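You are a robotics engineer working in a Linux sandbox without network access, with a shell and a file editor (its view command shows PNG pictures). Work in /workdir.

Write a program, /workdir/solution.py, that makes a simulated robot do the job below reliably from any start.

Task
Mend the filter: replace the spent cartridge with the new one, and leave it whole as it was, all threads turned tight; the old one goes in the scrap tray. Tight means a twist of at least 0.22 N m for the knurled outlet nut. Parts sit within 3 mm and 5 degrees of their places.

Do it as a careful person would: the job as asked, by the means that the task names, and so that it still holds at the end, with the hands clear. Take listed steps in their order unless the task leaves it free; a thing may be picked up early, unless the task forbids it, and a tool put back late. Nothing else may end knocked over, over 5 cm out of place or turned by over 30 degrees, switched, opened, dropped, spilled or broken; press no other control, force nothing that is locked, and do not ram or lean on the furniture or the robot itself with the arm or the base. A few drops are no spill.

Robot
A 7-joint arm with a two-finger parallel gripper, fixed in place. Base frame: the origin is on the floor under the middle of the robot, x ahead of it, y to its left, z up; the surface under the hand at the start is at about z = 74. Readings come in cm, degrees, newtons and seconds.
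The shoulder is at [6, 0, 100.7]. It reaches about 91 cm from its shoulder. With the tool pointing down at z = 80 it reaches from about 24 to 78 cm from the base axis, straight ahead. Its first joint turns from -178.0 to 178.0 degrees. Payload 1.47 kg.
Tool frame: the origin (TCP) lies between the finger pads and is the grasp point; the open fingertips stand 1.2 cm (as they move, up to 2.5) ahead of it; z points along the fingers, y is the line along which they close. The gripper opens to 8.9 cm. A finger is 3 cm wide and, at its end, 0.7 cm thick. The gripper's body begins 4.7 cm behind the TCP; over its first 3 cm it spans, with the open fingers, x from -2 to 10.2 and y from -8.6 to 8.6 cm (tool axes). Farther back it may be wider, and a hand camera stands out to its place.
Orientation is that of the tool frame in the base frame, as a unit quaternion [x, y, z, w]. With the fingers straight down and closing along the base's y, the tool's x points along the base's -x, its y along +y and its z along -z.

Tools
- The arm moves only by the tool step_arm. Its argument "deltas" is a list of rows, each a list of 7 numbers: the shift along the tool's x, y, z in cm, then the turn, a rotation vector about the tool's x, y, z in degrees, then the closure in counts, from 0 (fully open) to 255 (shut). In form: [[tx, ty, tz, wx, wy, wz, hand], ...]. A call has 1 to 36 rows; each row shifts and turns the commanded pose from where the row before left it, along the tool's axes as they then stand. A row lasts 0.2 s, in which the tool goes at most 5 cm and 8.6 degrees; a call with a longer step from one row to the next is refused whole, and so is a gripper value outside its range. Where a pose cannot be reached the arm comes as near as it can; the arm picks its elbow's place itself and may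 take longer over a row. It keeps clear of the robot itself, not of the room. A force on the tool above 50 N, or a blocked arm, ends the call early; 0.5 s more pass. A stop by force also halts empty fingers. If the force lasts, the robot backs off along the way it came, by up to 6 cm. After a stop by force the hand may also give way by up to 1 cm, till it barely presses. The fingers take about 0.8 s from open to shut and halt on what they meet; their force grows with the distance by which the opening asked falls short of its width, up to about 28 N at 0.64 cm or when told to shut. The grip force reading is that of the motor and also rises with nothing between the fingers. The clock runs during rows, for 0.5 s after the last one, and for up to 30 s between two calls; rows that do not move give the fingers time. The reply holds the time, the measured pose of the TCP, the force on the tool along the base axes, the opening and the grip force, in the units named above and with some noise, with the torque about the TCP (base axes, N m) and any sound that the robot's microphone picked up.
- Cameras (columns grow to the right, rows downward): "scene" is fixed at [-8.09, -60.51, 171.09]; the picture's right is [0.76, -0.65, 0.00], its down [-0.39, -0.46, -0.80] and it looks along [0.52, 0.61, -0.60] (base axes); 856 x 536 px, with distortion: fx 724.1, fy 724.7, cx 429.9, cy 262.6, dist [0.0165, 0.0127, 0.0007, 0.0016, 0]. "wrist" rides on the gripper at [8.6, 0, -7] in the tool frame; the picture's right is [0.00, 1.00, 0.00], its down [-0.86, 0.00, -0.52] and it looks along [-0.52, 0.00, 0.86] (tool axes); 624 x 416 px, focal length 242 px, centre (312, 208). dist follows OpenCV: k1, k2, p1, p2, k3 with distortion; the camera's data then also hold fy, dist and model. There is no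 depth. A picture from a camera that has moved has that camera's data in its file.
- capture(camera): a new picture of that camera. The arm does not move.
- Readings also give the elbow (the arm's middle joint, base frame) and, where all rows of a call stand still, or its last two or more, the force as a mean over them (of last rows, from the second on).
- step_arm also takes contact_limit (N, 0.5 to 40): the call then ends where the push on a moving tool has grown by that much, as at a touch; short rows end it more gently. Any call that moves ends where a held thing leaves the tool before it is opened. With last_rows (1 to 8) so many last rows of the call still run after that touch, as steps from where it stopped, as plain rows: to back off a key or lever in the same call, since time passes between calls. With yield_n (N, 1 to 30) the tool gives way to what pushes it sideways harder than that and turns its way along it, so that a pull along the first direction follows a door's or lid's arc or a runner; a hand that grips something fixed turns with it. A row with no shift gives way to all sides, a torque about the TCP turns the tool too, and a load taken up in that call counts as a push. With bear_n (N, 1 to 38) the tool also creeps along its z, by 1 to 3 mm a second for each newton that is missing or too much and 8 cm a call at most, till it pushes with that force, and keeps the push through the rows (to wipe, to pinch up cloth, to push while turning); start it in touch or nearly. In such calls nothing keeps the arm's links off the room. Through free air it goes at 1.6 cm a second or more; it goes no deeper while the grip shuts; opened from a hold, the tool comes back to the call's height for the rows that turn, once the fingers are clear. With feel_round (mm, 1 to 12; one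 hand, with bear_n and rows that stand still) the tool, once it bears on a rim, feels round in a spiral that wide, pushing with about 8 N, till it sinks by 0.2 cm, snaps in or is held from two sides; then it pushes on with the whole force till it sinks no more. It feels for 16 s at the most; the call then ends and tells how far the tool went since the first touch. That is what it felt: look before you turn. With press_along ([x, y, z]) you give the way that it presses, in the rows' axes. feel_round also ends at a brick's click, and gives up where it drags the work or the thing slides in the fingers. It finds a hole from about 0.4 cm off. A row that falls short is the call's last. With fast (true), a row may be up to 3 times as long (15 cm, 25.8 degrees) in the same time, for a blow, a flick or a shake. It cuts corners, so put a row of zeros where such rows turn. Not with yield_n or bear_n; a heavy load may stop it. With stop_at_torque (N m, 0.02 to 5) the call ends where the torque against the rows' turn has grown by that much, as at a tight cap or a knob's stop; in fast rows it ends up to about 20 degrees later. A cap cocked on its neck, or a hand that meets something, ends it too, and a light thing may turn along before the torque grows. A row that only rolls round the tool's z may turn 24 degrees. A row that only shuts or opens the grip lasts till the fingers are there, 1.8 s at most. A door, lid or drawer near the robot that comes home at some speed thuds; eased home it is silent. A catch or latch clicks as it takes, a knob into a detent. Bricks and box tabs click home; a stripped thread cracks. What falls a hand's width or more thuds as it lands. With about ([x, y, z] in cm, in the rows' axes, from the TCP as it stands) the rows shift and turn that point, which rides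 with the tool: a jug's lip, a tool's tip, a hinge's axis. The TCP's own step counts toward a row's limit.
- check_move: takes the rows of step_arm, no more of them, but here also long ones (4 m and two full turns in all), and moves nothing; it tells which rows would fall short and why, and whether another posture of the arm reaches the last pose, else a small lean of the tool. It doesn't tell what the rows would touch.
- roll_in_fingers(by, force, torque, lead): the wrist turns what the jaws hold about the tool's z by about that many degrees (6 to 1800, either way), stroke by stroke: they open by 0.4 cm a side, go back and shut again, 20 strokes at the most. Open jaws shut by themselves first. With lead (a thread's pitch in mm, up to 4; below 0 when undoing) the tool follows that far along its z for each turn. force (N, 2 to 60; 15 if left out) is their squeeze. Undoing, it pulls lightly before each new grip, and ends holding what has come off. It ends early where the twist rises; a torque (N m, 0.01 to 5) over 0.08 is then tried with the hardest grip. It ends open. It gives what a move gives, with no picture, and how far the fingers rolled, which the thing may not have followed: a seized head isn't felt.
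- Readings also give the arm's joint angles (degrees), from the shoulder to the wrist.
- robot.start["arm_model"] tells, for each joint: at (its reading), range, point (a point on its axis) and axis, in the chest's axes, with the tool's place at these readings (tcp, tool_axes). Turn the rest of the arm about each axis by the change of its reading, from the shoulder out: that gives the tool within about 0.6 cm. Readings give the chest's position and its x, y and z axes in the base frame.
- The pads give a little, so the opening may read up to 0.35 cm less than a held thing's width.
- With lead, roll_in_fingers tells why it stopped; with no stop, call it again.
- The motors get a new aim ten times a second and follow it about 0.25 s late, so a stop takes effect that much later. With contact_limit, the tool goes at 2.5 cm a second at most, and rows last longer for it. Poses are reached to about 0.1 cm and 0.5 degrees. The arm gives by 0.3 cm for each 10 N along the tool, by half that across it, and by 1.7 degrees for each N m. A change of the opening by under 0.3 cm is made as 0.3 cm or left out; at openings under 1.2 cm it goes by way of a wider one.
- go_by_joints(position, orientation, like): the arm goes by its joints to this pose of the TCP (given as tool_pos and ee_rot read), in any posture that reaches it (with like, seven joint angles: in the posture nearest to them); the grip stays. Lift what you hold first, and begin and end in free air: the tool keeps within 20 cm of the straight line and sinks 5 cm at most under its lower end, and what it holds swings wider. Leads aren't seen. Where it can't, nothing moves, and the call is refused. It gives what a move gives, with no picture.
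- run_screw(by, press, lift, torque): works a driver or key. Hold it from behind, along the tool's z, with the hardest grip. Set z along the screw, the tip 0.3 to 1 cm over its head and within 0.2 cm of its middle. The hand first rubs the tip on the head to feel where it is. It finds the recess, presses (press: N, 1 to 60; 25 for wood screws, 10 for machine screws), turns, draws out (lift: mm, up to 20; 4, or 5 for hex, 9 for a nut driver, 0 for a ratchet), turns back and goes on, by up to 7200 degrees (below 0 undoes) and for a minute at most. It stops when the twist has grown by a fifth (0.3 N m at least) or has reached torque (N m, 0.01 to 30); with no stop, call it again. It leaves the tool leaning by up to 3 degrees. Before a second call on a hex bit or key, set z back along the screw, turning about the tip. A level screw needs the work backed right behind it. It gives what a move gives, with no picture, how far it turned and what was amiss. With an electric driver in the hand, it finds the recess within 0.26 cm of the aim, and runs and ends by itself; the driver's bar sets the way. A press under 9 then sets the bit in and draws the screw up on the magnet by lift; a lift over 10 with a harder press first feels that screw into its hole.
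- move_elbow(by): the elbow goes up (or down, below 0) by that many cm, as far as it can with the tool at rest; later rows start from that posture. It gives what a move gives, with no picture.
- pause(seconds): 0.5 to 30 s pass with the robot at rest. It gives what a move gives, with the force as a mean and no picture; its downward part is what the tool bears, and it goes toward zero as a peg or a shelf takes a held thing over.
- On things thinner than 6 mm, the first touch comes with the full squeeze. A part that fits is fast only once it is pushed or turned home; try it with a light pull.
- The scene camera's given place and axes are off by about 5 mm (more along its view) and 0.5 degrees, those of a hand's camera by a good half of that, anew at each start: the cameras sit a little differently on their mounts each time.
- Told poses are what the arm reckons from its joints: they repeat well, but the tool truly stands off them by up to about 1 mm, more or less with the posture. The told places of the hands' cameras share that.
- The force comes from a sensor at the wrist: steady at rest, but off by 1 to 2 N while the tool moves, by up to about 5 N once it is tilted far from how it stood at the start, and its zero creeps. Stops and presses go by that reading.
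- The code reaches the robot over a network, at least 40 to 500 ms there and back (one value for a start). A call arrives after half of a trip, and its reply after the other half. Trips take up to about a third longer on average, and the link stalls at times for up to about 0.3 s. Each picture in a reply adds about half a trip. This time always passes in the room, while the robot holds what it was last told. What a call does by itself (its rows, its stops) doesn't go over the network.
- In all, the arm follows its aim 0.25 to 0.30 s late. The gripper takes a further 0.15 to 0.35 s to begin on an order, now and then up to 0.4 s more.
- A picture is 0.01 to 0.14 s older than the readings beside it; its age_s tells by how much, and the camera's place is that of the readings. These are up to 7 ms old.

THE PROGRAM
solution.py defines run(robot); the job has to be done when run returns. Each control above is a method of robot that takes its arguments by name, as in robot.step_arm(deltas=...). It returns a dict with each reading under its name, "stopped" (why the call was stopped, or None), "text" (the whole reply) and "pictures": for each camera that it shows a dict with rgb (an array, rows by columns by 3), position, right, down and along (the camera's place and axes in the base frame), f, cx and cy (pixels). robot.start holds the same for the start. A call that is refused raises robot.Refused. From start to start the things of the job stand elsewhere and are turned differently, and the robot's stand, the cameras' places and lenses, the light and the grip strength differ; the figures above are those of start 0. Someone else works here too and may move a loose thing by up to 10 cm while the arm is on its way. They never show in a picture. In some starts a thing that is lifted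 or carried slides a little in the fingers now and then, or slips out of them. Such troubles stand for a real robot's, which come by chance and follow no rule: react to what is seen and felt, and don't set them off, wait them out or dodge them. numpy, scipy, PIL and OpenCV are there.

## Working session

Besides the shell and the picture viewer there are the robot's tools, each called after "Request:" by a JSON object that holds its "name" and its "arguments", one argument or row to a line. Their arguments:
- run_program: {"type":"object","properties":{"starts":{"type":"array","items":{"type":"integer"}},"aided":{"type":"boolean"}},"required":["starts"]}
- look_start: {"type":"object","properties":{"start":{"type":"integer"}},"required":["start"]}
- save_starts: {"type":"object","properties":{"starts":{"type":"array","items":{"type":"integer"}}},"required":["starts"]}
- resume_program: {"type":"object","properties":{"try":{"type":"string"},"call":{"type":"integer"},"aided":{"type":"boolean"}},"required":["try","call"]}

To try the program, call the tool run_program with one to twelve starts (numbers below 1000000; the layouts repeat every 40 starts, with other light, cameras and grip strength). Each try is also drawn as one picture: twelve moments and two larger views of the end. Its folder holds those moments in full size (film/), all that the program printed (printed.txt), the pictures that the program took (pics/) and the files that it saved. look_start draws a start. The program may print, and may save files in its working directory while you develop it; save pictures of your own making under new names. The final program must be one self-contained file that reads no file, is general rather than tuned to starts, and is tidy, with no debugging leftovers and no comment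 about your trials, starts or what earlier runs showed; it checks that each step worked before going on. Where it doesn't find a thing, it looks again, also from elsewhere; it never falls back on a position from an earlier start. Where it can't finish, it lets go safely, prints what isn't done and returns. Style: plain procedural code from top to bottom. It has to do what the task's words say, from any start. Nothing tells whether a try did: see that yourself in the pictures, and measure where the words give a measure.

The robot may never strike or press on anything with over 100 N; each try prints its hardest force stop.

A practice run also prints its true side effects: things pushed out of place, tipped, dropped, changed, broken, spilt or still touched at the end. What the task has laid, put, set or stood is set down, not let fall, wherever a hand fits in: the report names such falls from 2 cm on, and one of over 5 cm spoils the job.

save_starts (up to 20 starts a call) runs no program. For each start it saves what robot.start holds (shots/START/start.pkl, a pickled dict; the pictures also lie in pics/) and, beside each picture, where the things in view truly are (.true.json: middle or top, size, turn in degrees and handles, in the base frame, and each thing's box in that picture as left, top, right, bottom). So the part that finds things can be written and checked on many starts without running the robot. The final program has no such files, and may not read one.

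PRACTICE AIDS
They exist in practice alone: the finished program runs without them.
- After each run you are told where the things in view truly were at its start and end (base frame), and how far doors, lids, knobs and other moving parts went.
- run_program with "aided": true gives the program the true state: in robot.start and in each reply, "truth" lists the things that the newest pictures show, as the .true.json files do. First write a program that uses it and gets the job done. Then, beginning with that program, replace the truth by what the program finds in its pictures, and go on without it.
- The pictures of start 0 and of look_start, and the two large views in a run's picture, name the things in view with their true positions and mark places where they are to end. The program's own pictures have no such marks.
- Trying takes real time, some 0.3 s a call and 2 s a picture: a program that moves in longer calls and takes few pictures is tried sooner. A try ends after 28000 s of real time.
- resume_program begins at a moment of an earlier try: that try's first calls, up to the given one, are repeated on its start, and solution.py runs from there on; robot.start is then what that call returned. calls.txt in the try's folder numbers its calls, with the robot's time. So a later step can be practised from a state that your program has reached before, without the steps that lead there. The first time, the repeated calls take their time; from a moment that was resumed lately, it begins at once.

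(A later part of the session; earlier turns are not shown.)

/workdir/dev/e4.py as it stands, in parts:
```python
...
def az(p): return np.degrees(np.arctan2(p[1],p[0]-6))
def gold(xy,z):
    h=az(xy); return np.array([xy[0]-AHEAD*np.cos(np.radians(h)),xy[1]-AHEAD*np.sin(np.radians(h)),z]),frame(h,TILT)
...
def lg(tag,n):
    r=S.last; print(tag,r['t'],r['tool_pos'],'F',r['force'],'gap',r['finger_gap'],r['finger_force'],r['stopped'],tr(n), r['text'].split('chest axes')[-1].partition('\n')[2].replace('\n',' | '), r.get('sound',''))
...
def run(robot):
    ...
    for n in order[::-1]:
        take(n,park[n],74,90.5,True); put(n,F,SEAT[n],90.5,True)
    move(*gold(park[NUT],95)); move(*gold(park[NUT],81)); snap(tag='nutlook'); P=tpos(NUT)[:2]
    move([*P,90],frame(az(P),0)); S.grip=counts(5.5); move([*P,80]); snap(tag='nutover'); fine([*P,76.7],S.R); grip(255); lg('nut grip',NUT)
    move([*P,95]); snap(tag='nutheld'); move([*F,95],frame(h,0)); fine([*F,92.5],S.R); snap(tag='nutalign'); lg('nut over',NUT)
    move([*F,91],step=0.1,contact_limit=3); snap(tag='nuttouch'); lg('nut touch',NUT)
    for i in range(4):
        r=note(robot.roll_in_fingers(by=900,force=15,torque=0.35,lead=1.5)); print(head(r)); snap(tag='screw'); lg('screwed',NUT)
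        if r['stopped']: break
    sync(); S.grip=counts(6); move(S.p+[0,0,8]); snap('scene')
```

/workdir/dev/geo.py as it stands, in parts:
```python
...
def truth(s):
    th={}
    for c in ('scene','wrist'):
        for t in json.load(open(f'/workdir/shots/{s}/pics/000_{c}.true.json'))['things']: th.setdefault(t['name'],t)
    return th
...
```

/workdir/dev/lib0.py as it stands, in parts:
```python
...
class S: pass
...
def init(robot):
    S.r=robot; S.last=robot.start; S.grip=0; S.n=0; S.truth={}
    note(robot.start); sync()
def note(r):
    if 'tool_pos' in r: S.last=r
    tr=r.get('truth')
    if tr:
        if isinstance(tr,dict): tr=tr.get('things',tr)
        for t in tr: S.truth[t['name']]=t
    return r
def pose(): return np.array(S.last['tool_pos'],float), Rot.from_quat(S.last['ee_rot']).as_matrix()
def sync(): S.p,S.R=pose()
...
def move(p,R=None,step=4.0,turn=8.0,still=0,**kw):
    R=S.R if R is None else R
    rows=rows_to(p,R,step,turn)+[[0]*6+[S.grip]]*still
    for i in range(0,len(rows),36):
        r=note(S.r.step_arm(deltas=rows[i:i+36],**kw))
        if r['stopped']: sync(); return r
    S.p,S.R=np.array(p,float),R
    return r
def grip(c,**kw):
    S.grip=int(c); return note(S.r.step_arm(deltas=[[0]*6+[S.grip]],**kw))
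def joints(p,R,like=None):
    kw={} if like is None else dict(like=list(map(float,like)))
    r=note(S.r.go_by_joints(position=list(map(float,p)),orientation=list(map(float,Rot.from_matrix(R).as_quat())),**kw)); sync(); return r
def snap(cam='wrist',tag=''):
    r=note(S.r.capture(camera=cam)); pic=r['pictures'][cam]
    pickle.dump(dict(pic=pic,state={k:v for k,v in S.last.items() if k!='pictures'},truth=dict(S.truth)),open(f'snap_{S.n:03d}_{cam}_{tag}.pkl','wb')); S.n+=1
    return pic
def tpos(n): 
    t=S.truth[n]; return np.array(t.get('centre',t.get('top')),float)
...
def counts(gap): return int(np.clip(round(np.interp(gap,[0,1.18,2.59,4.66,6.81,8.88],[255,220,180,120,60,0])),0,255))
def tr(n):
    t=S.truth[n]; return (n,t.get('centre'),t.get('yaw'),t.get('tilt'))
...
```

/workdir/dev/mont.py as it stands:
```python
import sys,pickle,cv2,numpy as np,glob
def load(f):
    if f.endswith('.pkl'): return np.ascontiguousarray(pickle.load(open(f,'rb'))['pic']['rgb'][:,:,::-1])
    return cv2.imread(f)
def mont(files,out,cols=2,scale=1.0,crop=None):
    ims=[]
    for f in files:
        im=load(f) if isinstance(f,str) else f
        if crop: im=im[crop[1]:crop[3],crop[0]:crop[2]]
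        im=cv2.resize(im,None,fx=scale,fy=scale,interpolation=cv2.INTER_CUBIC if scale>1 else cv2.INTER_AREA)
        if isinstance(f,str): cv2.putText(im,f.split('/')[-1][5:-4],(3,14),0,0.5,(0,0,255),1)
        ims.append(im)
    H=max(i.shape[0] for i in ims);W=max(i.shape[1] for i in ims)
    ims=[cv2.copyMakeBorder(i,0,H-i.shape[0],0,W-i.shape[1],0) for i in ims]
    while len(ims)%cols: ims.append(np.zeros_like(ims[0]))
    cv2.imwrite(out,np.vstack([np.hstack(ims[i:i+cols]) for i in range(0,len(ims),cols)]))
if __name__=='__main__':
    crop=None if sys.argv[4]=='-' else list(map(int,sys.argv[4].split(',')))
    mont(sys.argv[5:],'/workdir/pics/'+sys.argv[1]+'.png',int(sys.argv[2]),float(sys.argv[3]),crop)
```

```bash
cd /workdir/runs/007_start7; python3 /workdir/dev/mont.py a 5 1.7 212,160,412,350 snap_004* snap_006* snap_007* snap_010* snap_072* snap_074* snap_011* snap_014* snap_018* snap_021* snap_025* snap_028* snap_032* snap_035* snap_040* snap_045* snap_048* snap_053* snap_069* snap_080*
```

```text
(no output)
```

View /workdir/pics/a.png

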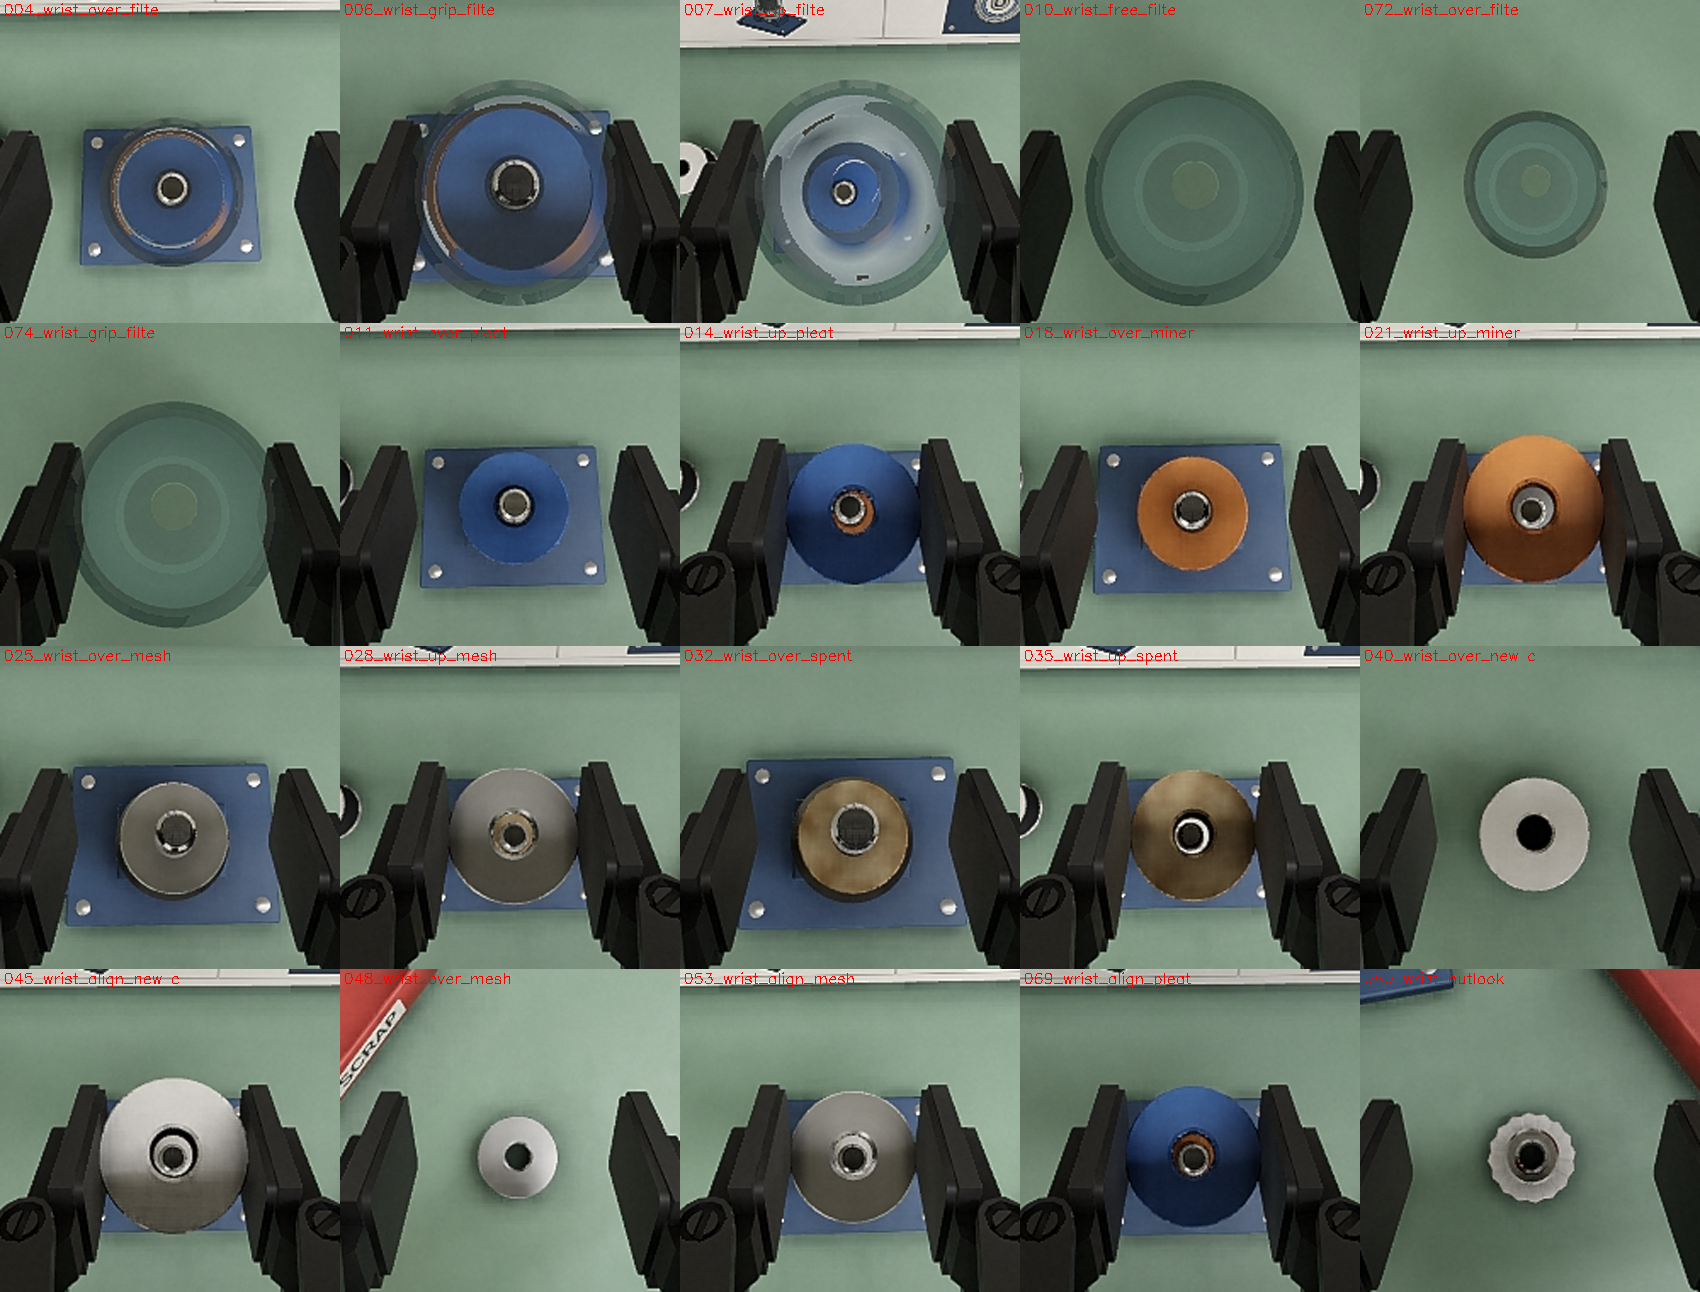

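```bash
cd /workdir/dev; python3 - <<'E'
s=open('lib0.py').read()
s=s.replace("""        if r['stopped']: sync(); return r
    S.p,S.R=np.array(p,float),R
    return r""","""        if r['stopped']:
            d=np.asarray(p,float)-S.p
            if 'on the row' in r['stopped'] and np.linalg.norm(d)>0: S.p=S.p+d*((pose()[0]-S.p)@d)/(d@d)
            else: sync()
            return r
    S.p,S.R=np.array(p,float),R
    return r""")
s=s.replace("**kw)); sync(); return r\ndef snap","**kw)); S.p,S.R=np.array(p,float),R; return r\ndef snap")
open('lib0.py','w').write(s)
e=open('e4.py').read()
open('common.py','w').write(e[:e.index('def lg(')])
E
cat > e5.py <<'E'
N='new cartridge'
def rel():
    p,R=pose(); return R.T@(tpos(N)-p)
def watch(tag):
    r=S.last; d=rel()-S.rel; 
    if np.linalg.norm(d)>0.25 or r['stopped'] or r['finger_force']<15 or 'heard' in r['text']:
        print(tag,'t',r['t'],'since',round(r['t']-S.t0,1),'z',r['tool_pos'][2],'slid(world)',np.round(pose()[1]@d,1),'gap',r['finger_gap'],r['finger_force'],(r['stopped'] or '')[:45],tr(N)[1:],'thud' if 'heard' in r['text'] else '')
        S.rel=rel()
    return r['finger_gap']>3.5 and r['finger_force']>10
def run(robot):
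    init(robot); F=tpos('filter housing')[:2]; h=az(F); P=tpos(N)[:2]; P0=P.copy(); T0=tpos('scrap tray')
    joints(*gold(P,100),like=[az(P),0,0,130,0,-5,0]); 
    spots=[np.array([6+46*np.cos(np.radians(h+a)),46*np.sin(np.radians(h+a))]) for a in (25,5)]
    for k in range(8):
        S.grip=counts(6.1); move(*gold(P,90)); move(*gold(P,82)); 
        if k==0: snap()
        if np.linalg.norm(tpos(N)[:2]-P)>0.5: print('MOVED',k,P,tr(N)); P=tpos(N)[:2]; move(*gold(P,82))
        if S.truth[N]['tilt']>10 and S.truth[N]['tilt']<170: print('lying'); break
        move(*gold(P,77.6)); 
        if np.linalg.norm(tpos(N)[:2]-P)>0.5: print('MOVED late',k,P,tr(N)); P=tpos(N)[:2]; continue
        grip(255); S.rel=rel(); S.t0=S.last['t']; Q=spots[k%2]; ok=watch('grip')
        for tag,p,st in [('l1',gold(P,79),1),('l2',gold(P,83),1.5),('l3',gold(P,88),1.5),('l4',gold(P,94),1.5),('c1',gold((P+Q)/2,94),3),('c2',gold(Q,94),3),('d1',gold(Q,86),3),('d2',gold(Q,81),3)]:
            if ok: move(*p,step=st); ok=watch(f'{k} {tag}')
        if ok:
            move(*gold(Q,S.p[2]-(tpos(N)[2]-75.8)+0.5)); move(S.p-[0,0,1.2],step=0.1,contact_limit=3); grip(counts(6.1))
        else:
            note(robot.pause(seconds=3)); snap('scene'); print('lost',tr(N))
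        move([*S.p[:2],94]); P=tpos(N)[:2]
    print('end',S.last['t'],'tray moved',tpos('scrap tray')-T0)
E
cat lib0.py common.py e5.py > ../solution.py
```

```text
(no output)
```

Request:
{"name": "run_program", "arguments": {
  "starts": [7,0,1,2,3,6,9,12,17,18,27,29],
  "aided": true
}}

```text
start 7: the program ran to its end; ended at 79 s after 47 calls; force stops 0; side effects: none; picture: runs/008_start7/film.png
truly, at the start (base frame, cm): new cartridge middle [68.3, 12.1, 75.8], turned -18.0 degrees; mesh ring middle [66.0, -1.0, 82.8], turned -90.0 degrees; mineral ring middle [66.0, -1.0, 84.6], turned -90.0 degrees; pleated ring middle [66.0, -1.0, 86.5], turned -90.0 degrees; filter housing middle [66.0, -1.0, 83.0], turned -90.0 degrees; knurled outlet nut middle [66.0, -1.0, 89.3], turned -90.0 degrees; spent cartridge middle [66.0, -1.0, 80.4], turned -90.0 degrees; scrap tray top [60.7, -21.5, 74.4], turned -65.0 degrees; scrap tray middle [60.7, -21.5, 75.5], turned -65.0 degrees
truly, at the end (base frame, cm): new cartridge middle [55.0, 5.4, 76.1], turned -56.0 degrees; mesh ring middle [66.0, -1.0, 82.8], turned -90.0 degrees; mineral ring middle [66.0, -1.0, 84.6], turned -90.0 degrees; pleated ring middle [66.0, -1.0, 86.5], turned -90.0 degrees; filter housing middle [66.0, -1.0, 83.0], turned -90.0 degrees; knurled outlet nut middle [66.0, -1.0, 89.3], turned -90.0 degrees; spent cartridge middle [66.0, -1.0, 80.4], turned -90.0 degrees; scrap tray top [60.7, -21.5, 74.4], turned -65.0 degrees; scrap tray middle [60.7, -21.5, 75.5], turned -65.0 degrees; shower filter leaflet middle [89.3, -4.8, 87.3], turned -90.0 degrees
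2 l4 t 70.8 since 6.1 z 93.01 slid(world) [  3.2   2.3 -15.2] gap 2.81 1.1 stopped in row 4: the held thing left the too ([55.2, 5.6, 76.1], -52.0, 88) thud
lost ('new cartridge', [55.0, 5.4, 76.1], -56.0, 90)
lying
end 79.2 tray moved [0. 0. 0.]

start 0: the program ran to its end; ended at 214 s after 130 calls; force stops 0; side effects: none; picture: runs/008_start0/film.png
truly, at the start (base frame, cm): new cartridge middle [59.2, 47.5, 75.8], turned 4.0 degrees; mesh ring middle [66.0, 19.0, 82.8], turned -90.0 degrees; mineral ring middle [66.0, 19.0, 84.6], turned -90.0 degrees; pleated ring middle [66.0, 19.0, 86.5], turned -90.0 degrees; filter housing middle [66.0, 19.0, 83.0], turned -90.0 degrees; knurled outlet nut middle [66.0, 19.0, 89.3], turned -90.0 degrees; spent cartridge middle [66.0, 19.0, 80.4], turned -90.0 degrees; scrap tray top [70.1, -9.9, 74.4], turned -115.0 degrees
truly, at the end (base frame, cm): new cartridge middle [48.5, 17.6, 75.8], turned -20.0 degrees; mesh ring middle [66.0, 19.0, 82.8], turned -90.0 degrees; mineral ring middle [66.0, 19.0, 84.6], turned -90.0 degrees; pleated ring middle [66.0, 19.0, 86.5], turned -90.0 degrees; filter housing middle [66.0, 19.0, 83.0], turned -90.0 degrees; knurled outlet nut middle [66.0, 19.0, 89.3], turned -90.0 degrees; spent cartridge middle [66.0, 19.0, 80.4], turned -90.0 degrees; scrap tray top [70.1, -9.9, 74.4], turned -115.0 degrees; scrap tray middle [70.1, -9.9, 75.5], turned -115.0 degrees; shower filter leaflet middle [89.8, 25.5, 87.3], turned -94.0 degrees
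end 214.1 tray moved [0.  0.  1.1]

start 1: the program ran to its end; ended at 61 s after 45 calls; force stops 0; side effects: none; picture: runs/008_start1/film.png
truly, at the start (base frame, cm): new cartridge middle [63.5, 32.8, 75.8], turned 59.0 degrees; mesh ring middle [71.0, 19.0, 82.8], turned -90.0 degrees; mineral ring middle [71.0, 19.0, 84.6], turned -90.0 degrees; pleated ring middle [71.0, 19.0, 86.5], turned -90.0 degrees; filter housing middle [71.0, 19.0, 83.0], turned -90.0 degrees; knurled outlet nut middle [71.0, 19.0, 89.3], turned -90.0 degrees; spent cartridge middle [71.0, 19.0, 80.4], turned -90.0 degrees; scrap tray top [70.5, -3.3, 74.4], turned -121.0 degrees
truly, at the end (base frame, cm): new cartridge middle [43.1, 16.3, 76.1], turned 92.0 degrees; mesh ring middle [71.0, 19.0, 82.8], turned -90.0 degrees; mineral ring middle [71.0, 19.0, 84.6], turned -90.0 degrees; pleated ring middle [71.0, 19.0, 86.5], turned -90.0 degrees; filter housing middle [71.0, 19.0, 83.0], turned -90.0 degrees; knurled outlet nut middle [71.0, 19.0, 89.3], turned -90.0 degrees; spent cartridge middle [71.0, 19.0, 80.4], turned -90.0 degrees; scrap tray top [70.5, -3.3, 74.4], turned -121.0 degrees; scrap tray middle [70.5, -3.3, 75.5], turned -121.0 degrees
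2 l2 t 53.9 since 2.5 z 83.0 slid(world) [-6.1 -0.2 -5.1] gap 2.76 1.5 stopped in row 3: the held thing left the too ([42.9, 16.3, 76.1], 89.0, 89) 
lost ('new cartridge', [43.1, 16.3, 76.1], 92.0, 90)
lying
end 61.4 tray moved [0.  0.  1.1]

start 2: the program ran to its end; ended at 168 s after 123 calls; force stops 0; side effects: none; picture: runs/008_start2/film.png
truly, at the start (base frame, cm): new cartridge middle [57.7, 30.1, 75.8], turned 140.0 degrees; mesh ring middle [66.0, 9.0, 82.8], turned -90.0 degrees; mineral ring middle [66.0, 9.0, 84.6], turned -90.0 degrees; pleated ring middle [66.0, 9.0, 86.5], turned -90.0 degrees; filter housing middle [66.0, 9.0, 83.0], turned -90.0 degrees; knurled outlet nut middle [66.0, 9.0, 89.3], turned -90.0 degrees; spent cartridge middle [66.0, 9.0, 80.4], turned -90.0 degrees; scrap tray top [55.7, -16.3, 74.4], turned -85.0 degrees
truly, at the end (base frame, cm): new cartridge middle [50.7, 10.8, 75.8], turned 118.0 degrees; mesh ring middle [66.0, 9.0, 82.8], turned -90.0 degrees; mineral ring middle [66.0, 9.0, 84.6], turned -90.0 degrees; pleated ring middle [66.0, 9.0, 86.5], turned -90.0 degrees; filter housing middle [66.0, 9.0, 83.0], turned -90.0 degrees; knurled outlet nut middle [66.0, 9.0, 89.3], turned -90.0 degrees; spent cartridge middle [66.0, 9.0, 80.4], turned -90.0 degrees; scrap tray top [55.7, -16.3, 74.4], turned -85.0 degrees; scrap tray middle [55.7, -16.3, 75.5], turned -85.0 degrees; shower filter leaflet middle [88.3, 15.8, 87.3], turned -85.0 degrees
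4 l2 t 95.8 since 2.3 z 82.96 slid(world) [ 6.4  1.4 -5.4] gap 0.0 15.4 stopped in row 3: the held thing left the too ([57.1, 12.1, 75.8], 117.0, 0) 
lost ('new cartridge', [57.3, 12.1, 75.8], 117.0, 0)
end 168.3 tray moved [0.  0.  1.1]

start 3: the program ran to its end; ended at 177 s after 130 calls; force stops 0; side effects: none; picture: runs/008_start3/film.png
truly, at the start (base frame, cm): new cartridge middle [52.9, 33.8, 75.8], turned -52.0 degrees; mesh ring middle [66.0, 14.0, 82.8], turned -90.0 degrees; mineral ring middle [66.0, 14.0, 84.6], turned -90.0 degrees; pleated ring middle [66.0, 14.0, 86.5], turned -90.0 degrees; filter housing middle [66.0, 14.0, 83.0], turned -90.0 degrees; knurled outlet nut middle [66.0, 14.0, 89.3], turned -90.0 degrees; spent cartridge middle [66.0, 14.0, 80.4], turned -90.0 degrees; scrap tray top [69.5, -10.5, 74.4], turned -54.0 degrees; scrap tray middle [69.5, -10.5, 75.5], turned -54.0 degrees
truly, at the end (base frame, cm): new cartridge middle [49.8, 14.2, 75.8], turned -69.0 degrees; mesh ring middle [66.0, 14.0, 82.8], turned -90.0 degrees; mineral ring middle [66.0, 14.0, 84.6], turned -90.0 degrees; pleated ring middle [66.0, 14.0, 86.5], turned -90.0 degrees; filter housing middle [66.0, 14.0, 83.0], turned -90.0 degrees; knurled outlet nut middle [66.0, 14.0, 89.3], turned -90.0 degrees; spent cartridge middle [66.0, 14.0, 80.4], turned -90.0 degrees; scrap tray top [69.5, -10.5, 74.4], turned -54.0 degrees; scrap tray middle [69.5, -10.5, 75.5], turned -54.0 degrees
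end 177.2 tray moved [0. 0. 0.]

start 6: the program ran to its end; ended at 187 s after 112 calls; force stops 0; side effects: none; picture: runs/008_start6/film.png
truly, at the start (base frame, cm): new cartridge middle [65.0, 33.6, 75.8], turned -135.0 degrees; mesh ring middle [66.0, 19.0, 82.8], turned -90.0 degrees; mineral ring middle [66.0, 19.0, 84.6], turned -90.0 degrees; pleated ring middle [66.0, 19.0, 86.5], turned -90.0 degrees; filter housing middle [66.0, 19.0, 83.0], turned -90.0 degrees; knurled outlet nut middle [66.0, 19.0, 89.3], turned -90.0 degrees; spent cartridge middle [66.0, 19.0, 80.4], turned -90.0 degrees; scrap tray top [62.7, -11.4, 74.4], turned -99.0 degrees
truly, at the end (base frame, cm): new cartridge middle [48.4, 27.2, 76.1], turned -51.0 degrees; mesh ring middle [66.0, 19.0, 82.8], turned -90.0 degrees; mineral ring middle [66.0, 19.0, 84.6], turned -90.0 degrees; pleated ring middle [66.0, 19.0, 86.5], turned -90.0 degrees; filter housing middle [66.0, 19.0, 83.0], turned -90.0 degrees; knurled outlet nut middle [66.0, 19.0, 89.3], turned -90.0 degrees; spent cartridge middle [66.0, 19.0, 80.4], turned -90.0 degrees; scrap tray top [62.7, -11.4, 74.4], turned -99.0 degrees; scrap tray middle [62.7, -11.4, 75.5], turned -99.0 degrees
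5 c1 t 150.2 since 8.0 z 93.92 slid(world) [  4.2   3.6 -16.3] gap 2.12 2.0 stopped in row 3: the held thing left the too ([48.3, 27.9, 75.8], -120.0, 0) thud
lost ('new cartridge', [48.3, 27.9, 75.8], -120.0, 0)
6 l2 t 165.5 since 3.1 z 82.99 slid(world) [-0.  -0.8 -5.5] gap 2.6 1.3 stopped in row 3: the held thing left the too ([48.3, 27.1, 75.8], -147.0, 0) 
lost ('new cartridge', [48.3, 27.1, 75.8], -147.0, 0)
7 l2 t 181.4 since 2.9 z 83.03 slid(world) [-1.2 -0.7 -4.4] gap 3.8 1.1  ([47.1, 26.3, 76.8], -98.0, 62) 
lost ('new cartridge', [48.4, 27.2, 76.1], -51.0, 90)
end 187.0 tray moved [0.  0.  1.1]

start 9: the program ran to its end; ended at 181 s after 130 calls; force stops 0; side effects: none; picture: runs/008_start9/film.png
truly, at the start (base frame, cm): new cartridge middle [57.0, 35.1, 75.8], turned 107.0 degrees; mesh ring middle [66.0, 19.0, 82.8], turned -90.0 degrees; mineral ring middle [66.0, 19.0, 84.6], turned -90.0 degrees; pleated ring middle [66.0, 19.0, 86.5], turned -90.0 degrees; filter housing middle [66.0, 19.0, 83.0], turned -90.0 degrees; knurled outlet nut middle [66.0, 19.0, 89.3], turned -90.0 degrees; spent cartridge middle [66.0, 19.0, 80.4], turned -90.0 degrees; scrap tray top [58.7, -2.4, 74.4], turned -115.0 degrees
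truly, at the end (base frame, cm): new cartridge middle [48.5, 17.7, 75.8], turned 97.0 degrees; mesh ring middle [66.0, 19.0, 82.8], turned -90.0 degrees; mineral ring middle [66.0, 19.0, 84.6], turned -90.0 degrees; pleated ring middle [66.0, 19.0, 86.5], turned -90.0 degrees; filter housing middle [66.0, 19.0, 83.0], turned -90.0 degrees; knurled outlet nut middle [66.0, 19.0, 89.3], turned -90.0 degrees; spent cartridge middle [66.0, 19.0, 80.4], turned -90.0 degrees; scrap tray top [58.7, -2.4, 74.4], turned -115.0 degrees; scrap tray middle [58.7, -2.4, 75.5], turned -115.0 degrees; shower filter leaflet middle [86.0, 11.8, 87.3], turned -87.0 degrees
end 180.6 tray moved [0.  0.  1.1]

start 12: the program ran to its end; ended at 198 s after 130 calls; force stops 0; side effects: none; picture: runs/008_start12/film.png
truly, at the start (base frame, cm): new cartridge middle [65.8, 35.1, 75.8], turned -2.0 degrees; mesh ring middle [66.0, 19.0, 82.8], turned -90.0 degrees; mineral ring middle [66.0, 19.0, 84.6], turned -90.0 degrees; pleated ring middle [66.0, 19.0, 86.5], turned -90.0 degrees; filter housing middle [66.0, 19.0, 83.0], turned -90.0 degrees; knurled outlet nut middle [66.0, 19.0, 89.3], turned -90.0 degrees; spent cartridge middle [66.0, 19.0, 80.4], turned -90.0 degrees; scrap tray top [59.2, -4.4, 74.4], turned -99.0 degrees
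truly, at the end (base frame, cm): new cartridge middle [48.5, 17.7, 75.8], turned -10.0 degrees; mesh ring middle [66.0, 19.0, 82.8], turned -90.0 degrees; mineral ring middle [66.0, 19.0, 84.6], turned -90.0 degrees; pleated ring middle [66.0, 19.0, 86.5], turned -90.0 degrees; filter housing middle [66.0, 19.0, 83.0], turned -90.0 degrees; knurled outlet nut middle [66.0, 19.0, 89.3], turned -90.0 degrees; spent cartridge middle [66.0, 19.0, 80.4], turned -90.0 degrees; scrap tray top [59.2, -4.4, 74.4], turned -99.0 degrees; scrap tray middle [59.2, -4.4, 75.5], turned -99.0 degrees; shower filter leaflet middle [86.6, 12.4, 87.3], turned -88.0 degrees
end 198.1 tray moved [0.  0.  1.1]

start 17: the program ran to its end; ended at 162 s after 115 calls; force stops 0; side effects: none; picture: runs/008_start17/film.png
truly, at the start (base frame, cm): new cartridge middle [60.6, 23.5, 75.8], turned 61.0 degrees; mesh ring middle [66.0, 9.0, 82.8], turned -90.0 degrees; mineral ring middle [66.0, 9.0, 84.6], turned -90.0 degrees; pleated ring middle [66.0, 9.0, 86.5], turned -90.0 degrees; filter housing middle [66.0, 9.0, 83.0], turned -90.0 degrees; knurled outlet nut middle [66.0, 9.0, 89.3], turned -90.0 degrees; spent cartridge middle [66.0, 9.0, 80.4], turned -90.0 degrees; scrap tray top [64.8, -22.2, 74.4], turned -114.0 degrees
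truly, at the end (base frame, cm): new cartridge middle [48.3, 28.2, 76.1], turned 126.0 degrees; mesh ring middle [66.0, 9.0, 82.8], turned -90.0 degrees; mineral ring middle [66.0, 9.0, 84.6], turned -90.0 degrees; pleated ring middle [66.0, 9.0, 86.5], turned -90.0 degrees; filter housing middle [66.0, 9.0, 83.0], turned -90.0 degrees; knurled outlet nut middle [66.0, 9.0, 89.3], turned -90.0 degrees; spent cartridge middle [66.0, 9.0, 80.4], turned -90.0 degrees; scrap tray top [64.8, -22.2, 74.4], turned -114.0 degrees
6 d2 t 155.1 since 9.9 z 81.02 slid(world) [ 3.6  2.6 -2.8] gap 3.67 1.8  ([48.0, 28.1, 76.5], 110.0, 72) 
lost ('new cartridge', [48.3, 28.2, 76.1], 126.0, 90)
lying
end 161.7 tray moved [0. 0. 0.]

start 18: the program ran to its end; ended at 194 s after 130 calls; force stops 0; side effects: none; picture: runs/008_start18/film.png
truly, at the start (base frame, cm): new cartridge middle [60.1, 24.4, 75.8], turned 143.0 degrees; mesh ring middle [66.0, 14.0, 82.8], turned -90.0 degrees; mineral ring middle [66.0, 14.0, 84.6], turned -90.0 degrees; pleated ring middle [66.0, 14.0, 86.5], turned -90.0 degrees; filter housing middle [66.0, 14.0, 83.0], turned -90.0 degrees; knurled outlet nut middle [66.0, 14.0, 89.3], turned -90.0 degrees; spent cartridge middle [66.0, 14.0, 80.4], turned -90.0 degrees; scrap tray top [67.9, -15.3, 74.4], turned -74.0 degrees
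truly, at the end (base frame, cm): new cartridge middle [49.7, 14.3, 75.8], turned 134.0 degrees; mesh ring middle [66.0, 14.0, 82.8], turned -90.0 degrees; mineral ring middle [66.0, 14.0, 84.6], turned -90.0 degrees; pleated ring middle [66.0, 14.0, 86.5], turned -90.0 degrees; filter housing middle [66.0, 14.0, 83.0], turned -90.0 degrees; knurled outlet nut middle [66.0, 14.0, 89.3], turned -90.0 degrees; spent cartridge middle [66.0, 14.0, 80.4], turned -90.0 degrees; scrap tray top [67.9, -15.3, 74.4], turned -74.0 degrees; scrap tray middle [67.9, -15.3, 75.5], turned -74.0 degrees; shower filter leaflet middle [90.7, 5.8, 87.3], turned -99.0 degrees
end 193.6 tray moved [0.  0.  1.1]

start 27: the program ran to its end; ended at 167 s after 120 calls; force stops 0; side effects: none; picture: runs/008_start27/film.png
truly, at the start (base frame, cm): new cartridge middle [54.5, 14.8, 75.8], turned 116.0 degrees; mesh ring middle [66.0, -1.0, 82.8], turned -90.0 degrees; mineral ring middle [66.0, -1.0, 84.6], turned -90.0 degrees; pleated ring middle [66.0, -1.0, 86.5], turned -90.0 degrees; filter housing middle [66.0, -1.0, 83.0], turned -90.0 degrees; knurled outlet nut middle [66.0, -1.0, 89.3], turned -90.0 degrees; spent cartridge middle [66.0, -1.0, 80.4], turned -90.0 degrees; scrap tray top [61.8, -29.4, 74.4], turned -117.0 degrees
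truly, at the end (base frame, cm): new cartridge middle [51.9, 3.3, 75.8], turned 124.0 degrees; mesh ring middle [66.0, -1.0, 82.8], turned -90.0 degrees; mineral ring middle [66.0, -1.0, 84.6], turned -90.0 degrees; pleated ring middle [66.0, -1.0, 86.5], turned -90.0 degrees; filter housing middle [66.0, -1.0, 83.0], turned -90.0 degrees; knurled outlet nut middle [66.0, -1.0, 89.3], turned -90.0 degrees; spent cartridge middle [66.0, -1.0, 80.4], turned -90.0 degrees; scrap tray top [61.8, -29.4, 74.4], turned -117.0 degrees; scrap tray middle [61.8, -29.4, 75.5], turned -117.0 degrees; shower filter leaflet middle [88.7, -4.4, 87.3], turned -96.0 degrees
3 l2 t 76.3 since 2.4 z 82.98 slid(world) [ 0.2 -0.6 -4.4] gap 3.53 1.7  ([48.2, 18.0, 76.8], 136.0, 1) 
lost ('new cartridge', [48.9, 14.5, 75.8], 145.0, 0)
6 c2 t 138.3 since 8.0 z 94.07 slid(world) [ -6.8  11.7 -15.4] gap 2.97 0.1 stopped in row 3: the held thing left the too ([41.2, 30.4, 76.8], 174.0, 46) thud
lost ('new cartridge', [39.8, 32.7, 75.8], 164.0, 0)
end 167.1 tray moved [0.  0.  1.1]

start 29: the program ran to its end; ended at 187 s after 130 calls; force stops 0; side effects: none; picture: runs/008_start29/film.png
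truly, at the start (base frame, cm): new cartridge middle [51.0, 33.9, 75.8], turned -148.0 degrees; mesh ring middle [66.0, 19.0, 82.8], turned -90.0 degrees; mineral ring middle [66.0, 19.0, 84.6], turned -90.0 degrees; pleated ring middle [66.0, 19.0, 86.5], turned -90.0 degrees; filter housing middle [66.0, 19.0, 83.0], turned -90.0 degrees; knurled outlet nut middle [66.0, 19.0, 89.3], turned -90.0 degrees; spent cartridge middle [66.0, 19.0, 80.4], turned -90.0 degrees; scrap tray top [59.1, -7.3, 74.4], turned -99.0 degrees; scrap tray middle [59.1, -7.3, 75.5], turned -99.0 degrees
truly, at the end (base frame, cm): new cartridge middle [48.4, 17.6, 75.8], turned -168.0 degrees; mesh ring middle [66.0, 19.0, 82.8], turned -90.0 degrees; mineral ring middle [66.0, 19.0, 84.6], turned -90.0 degrees; pleated ring middle [66.0, 19.0, 86.5], turned -90.0 degrees; filter housing middle [66.0, 19.0, 83.0], turned -90.0 degrees; knurled outlet nut middle [66.0, 19.0, 89.3], turned -90.0 degrees; spent cartridge middle [66.0, 19.0, 80.4], turned -90.0 degrees; scrap tray top [59.1, -7.3, 74.4], turned -99.0 degrees; scrap tray middle [59.1, -7.3, 75.5], turned -99.0 degrees; shower filter leaflet middle [86.7, 27.6, 87.3], turned -92.0 degrees
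end 186.5 tray moved [0. 0. 0.]
```

```bash
cd /workdir/dev; sed -e 's/grip(255); S.rel/grip(counts(3.85)); print("force",S.last["finger_force"],S.last["finger_gap"]) if k==0 else 0; S.rel/' -e 's/gold(P,77.6)/gold(P,77.05)/' -e "s/r\['finger_force'\]<15/r['finger_force']<5/" -e "s/r\['finger_force'\]>10/r['finger_force']>5/" -e 's/>0.25 or/>0.2 or/' e5.py > e6.py; cat lib0.py common.py e6.py > ../solution.py
```

```text
(no output)
```

Request:
{"name": "run_program", "arguments": {
  "starts": [7,1,2,6,17,27],
  "aided": true
}}

```text
start 7: the program ran to its end; ended at 170 s after 96 calls; force stops 0; side effects: none; picture: runs/009_start7/film.png
truly, at the start (base frame, cm): new cartridge middle [68.3, 12.1, 75.8], turned -18.0 degrees; mesh ring middle [66.0, -1.0, 82.8], turned -90.0 degrees; mineral ring middle [66.0, -1.0, 84.6], turned -90.0 degrees; pleated ring middle [66.0, -1.0, 86.5], turned -90.0 degrees; filter housing middle [66.0, -1.0, 83.0], turned -90.0 degrees; knurled outlet nut middle [66.0, -1.0, 89.3], turned -90.0 degrees; spent cartridge middle [66.0, -1.0, 80.4], turned -90.0 degrees; scrap tray top [60.7, -21.5, 74.4], turned -65.0 degrees; scrap tray middle [60.7, -21.5, 75.5], turned -65.0 degrees
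truly, at the end (base frame, cm): new cartridge middle [48.5, 16.4, 75.8], turned 49.0 degrees; mesh ring middle [66.0, -1.0, 82.8], turned -90.0 degrees; mineral ring middle [66.0, -1.0, 84.6], turned -90.0 degrees; pleated ring middle [66.0, -1.0, 86.5], turned -90.0 degrees; filter housing middle [66.0, -1.0, 83.0], turned -90.0 degrees; knurled outlet nut middle [66.0, -1.0, 89.3], turned -90.0 degrees; spent cartridge middle [66.0, -1.0, 80.4], turned -90.0 degrees; scrap tray top [60.7, -21.5, 74.4], turned -65.0 degrees; scrap tray middle [60.7, -21.5, 75.5], turned -65.0 degrees; shower filter leaflet middle [89.3, -4.8, 87.3], turned -90.0 degrees
force 18.6 4.07
1 l4 t 43.8 since 6.7 z 93.95 slid(world) [ -5.4  -3.9 -16.7] gap 3.89 0.3 stopped in row 4: the held thing left the too ([42.8, 14.9, 76.0], 46.0, 4) thud
lost ('new cartridge', [41.8, 14.2, 75.8], 32.0, 0)
grip t 55.5 since 0.0 z 77.02 slid(world) [0. 0. 0.] gap 4.0 3.2  ([41.8, 14.2, 75.8], 33.0, 0) 
lost ('new cartridge', [41.8, 14.2, 75.8], 33.0, 0)
MOVED 3 [41.7 14.2] ('new cartridge', [48.4, 4.3, 75.8], 44.0, 0)
grip t 97.7 since 0.0 z 77.08 slid(world) [0. 0. 0.] gap 4.03 3.5  ([51.9, 3.4, 75.8], 44.0, 0) 
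lost ('new cartridge', [51.9, 3.4, 75.8], 44.0, 0)
MOVED 5 [51.9  3.4] ('new cartridge', [33.3, 10.3, 75.8], 47.0, 0)
MOVED late 7 [48.8 17.2] ('new cartridge', [48.5, 16.4, 75.8], 49.0, 0)
end 169.7 tray moved [0. 0. 0.]

start 1: the program ran to its end; ended at 117 s after 87 calls; force stops 0; side effects: none; picture: runs/009_start1/film.png
truly, at the start (base frame, cm): new cartridge middle [63.5, 32.8, 75.8], turned 59.0 degrees; mesh ring middle [71.0, 19.0, 82.8], turned -90.0 degrees; mineral ring middle [71.0, 19.0, 84.6], turned -90.0 degrees; pleated ring middle [71.0, 19.0, 86.5], turned -90.0 degrees; filter housing middle [71.0, 19.0, 83.0], turned -90.0 degrees; knurled outlet nut middle [71.0, 19.0, 89.3], turned -90.0 degrees; spent cartridge middle [71.0, 19.0, 80.4], turned -90.0 degrees; scrap tray top [70.5, -3.3, 74.4], turned -121.0 degrees
truly, at the end (base frame, cm): 
force 18.8 4.08
3 l2 t 71.8 since 2.2 z 82.93 slid(world) [ 0.7 -0.8 -6. ] gap 3.92 0.0 stopped in row 3: the held thing left the too ([41.3, 29.3, 75.8], 56.0, 0) 
lost ('new cartridge', [41.3, 29.3, 75.8], 56.0, 0)
grip t 81.6 since 0.0 z 77.04 slid(world) [0. 0. 0.] gap 3.96 1.4  ([41.3, 29.2, 75.8], 56.0, 0) 
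lost ('new cartridge', [41.3, 29.2, 75.8], 56.0, 0)
grip t 91.6 since 0.0 z 76.96 slid(world) [0. 0. 0.] gap 3.84 0.0  ([41.3, 29.2, 92.8], 56.0, 0) 
lost ('new cartridge', [41.3, 29.2, 92.8], 56.0, 0)
grip t 101.7 since 0.0 z 77.03 slid(world) [0. 0. 0.] gap 3.84 0.1  ([41.3, 29.2, 92.8], 56.0, 0) 
lost ('new cartridge', [41.3, 29.2, 92.8], 56.0, 0)
grip t 111.8 since 0.0 z 76.92 slid(world) [0. 0. 0.] gap 3.84 0.1  ([41.3, 29.2, 92.8], 56.0, 0) 
lost ('new cartridge', [41.3, 29.2, 92.8], 56.0, 0)
end 117.2 tray moved [0. 0. 0.]

start 2: the program ran to its end; ended at 168 s after 122 calls; force stops 0; side effects: none; picture: runs/009_start2/film.png
truly, at the start (base frame, cm): new cartridge middle [57.7, 30.1, 75.8], turned 140.0 degrees; mesh ring middle [66.0, 9.0, 82.8], turned -90.0 degrees; mineral ring middle [66.0, 9.0, 84.6], turned -90.0 degrees; pleated ring middle [66.0, 9.0, 86.5], turned -90.0 degrees; filter housing middle [66.0, 9.0, 83.0], turned -90.0 degrees; knurled outlet nut middle [66.0, 9.0, 89.3], turned -90.0 degrees; spent cartridge middle [66.0, 9.0, 80.4], turned -90.0 degrees; scrap tray top [55.7, -16.3, 74.4], turned -85.0 degrees
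truly, at the end (base frame, cm): new cartridge middle [50.7, 10.7, 75.8], turned 159.0 degrees; mesh ring middle [66.0, 9.0, 82.8], turned -90.0 degrees; mineral ring middle [66.0, 9.0, 84.6], turned -90.0 degrees; pleated ring middle [66.0, 9.0, 86.5], turned -90.0 degrees; filter housing middle [66.0, 9.0, 83.0], turned -90.0 degrees; knurled outlet nut middle [66.0, 9.0, 89.3], turned -90.0 degrees; spent cartridge middle [66.0, 9.0, 80.4], turned -90.0 degrees; scrap tray top [55.7, -16.3, 74.4], turned -85.0 degrees; scrap tray middle [55.7, -16.3, 75.5], turned -85.0 degrees; shower filter leaflet middle [88.3, 15.8, 87.3], turned -85.0 degrees
force 2.8 4.0
grip t 8.1 since 0.0 z 77.05 slid(world) [0. 0. 0.] gap 4.0 2.8  ([57.7, 30.1, 75.8], 140.0, 0) 
lost ('new cartridge', [57.7, 30.1, 75.8], 140.0, 0)
MOVED 1 [57.7 30.1] ('new cartridge', [53.1, 31.4, 75.8], -179.0, 0)
end 168.4 tray moved [0.  0.  1.1]

start 6: the program ran to its end; ended at 128 s after 73 calls; force stops 0; side effects: none; picture: runs/009_start6/film.png
truly, at the start (base frame, cm): new cartridge middle [65.0, 33.6, 75.8], turned -135.0 degrees; mesh ring middle [66.0, 19.0, 82.8], turned -90.0 degrees; mineral ring middle [66.0, 19.0, 84.6], turned -90.0 degrees; pleated ring middle [66.0, 19.0, 86.5], turned -90.0 degrees; filter housing middle [66.0, 19.0, 83.0], turned -90.0 degrees; knurled outlet nut middle [66.0, 19.0, 89.3], turned -90.0 degrees; spent cartridge middle [66.0, 19.0, 80.4], turned -90.0 degrees; scrap tray top [62.7, -11.4, 74.4], turned -99.0 degrees
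truly, at the end (base frame, cm): 
force 1.2 3.96
grip t 10.6 since 0.0 z 77.03 slid(world) [0. 0. 0.] gap 3.96 1.2  ([65.1, 33.6, 75.8], -135.0, 0) 
lost ('new cartridge', [65.1, 33.6, 75.8], -135.0, 0)
MOVED 1 [65.  33.6] ('new cartridge', [63.9, 39.0, 75.8], -139.0, 0)
2 c1 t 58.9 since 8.1 z 93.97 slid(world) [ -3.6   4.3 -16.8] gap 3.88 0.3 stopped in row 3: the held thing left the too ([40.6, 28.6, 76.0], -125.0, 4) thud
lost ('new cartridge', [40.6, 28.4, 75.8], -124.0, 0)
grip t 70.7 since 0.0 z 77.01 slid(world) [0. 0. 0.] gap 3.96 2.1  ([40.7, 28.4, 75.8], -125.0, 0) 
lost ('new cartridge', [40.7, 28.4, 75.8], -125.0, 0)
grip t 83.0 since 0.0 z 77.01 slid(world) [0. 0. 0.] gap 3.96 0.0  ([40.6, 28.4, 92.8], -125.0, 0) 
lost ('new cartridge', [40.6, 28.4, 92.8], -125.0, 0)
grip t 95.3 since 0.0 z 76.98 slid(world) [0. 0. 0.] gap 3.96 0.1  ([40.6, 28.4, 92.8], -125.0, 0) 
lost ('new cartridge', [40.6, 28.4, 92.8], -125.0, 0)
grip t 108.0 since 0.0 z 76.99 slid(world) [0. 0. 0.] gap 3.96 0.0  ([40.6, 28.4, 92.8], -125.0, 0) 
lost ('new cartridge', [40.6, 28.4, 92.8], -125.0, 0)
grip t 120.7 since 0.0 z 76.92 slid(world) [0. 0. 0.] gap 3.96 0.0  ([40.6, 28.4, 92.8], -125.0, 0) 
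lost ('new cartridge', [40.6, 28.4, 92.8], -125.0, 0)
end 127.2 tray moved [0. 0. 0.]

start 17: the program ran to its end; ended at 154 s after 114 calls; force stops 0; side effects: none; picture: runs/009_start17/film.png
truly, at the start (base frame, cm): new cartridge middle [60.6, 23.5, 75.8], turned 61.0 degrees; mesh ring middle [66.0, 9.0, 82.8], turned -90.0 degrees; mineral ring middle [66.0, 9.0, 84.6], turned -90.0 degrees; pleated ring middle [66.0, 9.0, 86.5], turned -90.0 degrees; filter housing middle [66.0, 9.0, 83.0], turned -90.0 degrees; knurled outlet nut middle [66.0, 9.0, 89.3], turned -90.0 degrees; spent cartridge middle [66.0, 9.0, 80.4], turned -90.0 degrees; scrap tray top [64.8, -22.2, 74.4], turned -114.0 degrees
truly, at the end (base frame, cm): new cartridge middle [50.7, 10.8, 75.8], turned 18.0 degrees; mesh ring middle [66.0, 9.0, 82.8], turned -90.0 degrees; mineral ring middle [66.0, 9.0, 84.6], turned -90.0 degrees; pleated ring middle [66.0, 9.0, 86.5], turned -90.0 degrees; filter housing middle [66.0, 9.0, 83.0], turned -90.0 degrees; knurled outlet nut middle [66.0, 9.0, 89.3], turned -90.0 degrees; spent cartridge middle [66.0, 9.0, 80.4], turned -90.0 degrees; scrap tray top [64.8, -22.2, 74.4], turned -114.0 degrees; scrap tray middle [64.8, -22.2, 75.5], turned -114.0 degrees
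force 19.1 4.03
grip t 90.9 since 0.0 z 77.07 slid(world) [0. 0. 0.] gap 4.03 3.6  ([50.7, 10.9, 75.8], 54.0, 0) 
lost ('new cartridge', [50.7, 10.9, 75.8], 54.0, 0)
MOVED 5 [50.7 10.8] ('new cartridge', [39.0, 6.0, 75.8], -6.0, 0)
grip t 104.9 since 0.0 z 77.01 slid(world) [0. 0. 0.] gap 3.96 0.9  ([38.9, 6.0, 75.8], -5.0, 0) 
lost ('new cartridge', [38.9, 6.0, 75.8], -5.0, 0)
MOVED 6 [39.  6.] ('new cartridge', [47.0, -1.8, 75.8], 1.0, 0)
end 154.4 tray moved [0.  0.  1.1]

start 27: the program ran to its end; ended at 177 s after 128 calls; force stops 0; side effects: none; picture: runs/009_start27/film.png
truly, at the start (base frame, cm): new cartridge middle [54.5, 14.8, 75.8], turned 116.0 degrees; mesh ring middle [66.0, -1.0, 82.8], turned -90.0 degrees; mineral ring middle [66.0, -1.0, 84.6], turned -90.0 degrees; pleated ring middle [66.0, -1.0, 86.5], turned -90.0 degrees; filter housing middle [66.0, -1.0, 83.0], turned -90.0 degrees; knurled outlet nut middle [66.0, -1.0, 89.3], turned -90.0 degrees; spent cartridge middle [66.0, -1.0, 80.4], turned -90.0 degrees; scrap tray top [61.8, -29.4, 74.4], turned -117.0 degrees
truly, at the end (base frame, cm): new cartridge middle [51.9, 3.2, 75.8], turned 115.0 degrees; mesh ring middle [66.0, -1.0, 82.8], turned -90.0 degrees; mineral ring middle [66.0, -1.0, 84.6], turned -90.0 degrees; pleated ring middle [66.0, -1.0, 86.5], turned -90.0 degrees; filter housing middle [66.0, -1.0, 83.0], turned -90.0 degrees; knurled outlet nut middle [66.0, -1.0, 89.3], turned -90.0 degrees; spent cartridge middle [66.0, -1.0, 80.4], turned -90.0 degrees; scrap tray top [61.8, -29.4, 74.4], turned -117.0 degrees; scrap tray middle [61.8, -29.4, 75.5], turned -117.0 degrees; shower filter leaflet middle [88.7, -4.4,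 87.3], turned -96.0 degrees
force 18.1 4.03
5 d1 t 126.1 since 9.7 z 85.96 slid(world) [ 2.2 -2.4 -8.9] gap 4.2 1.5 stopped in row 3: the held thing left the too ([54.2, 0.8, 75.8], 112.0, 0) thud
lost ('new cartridge', [54.2, 0.8, 75.8], 112.0, 0)
end 176.8 tray moved [0.  0.  1.1]
```

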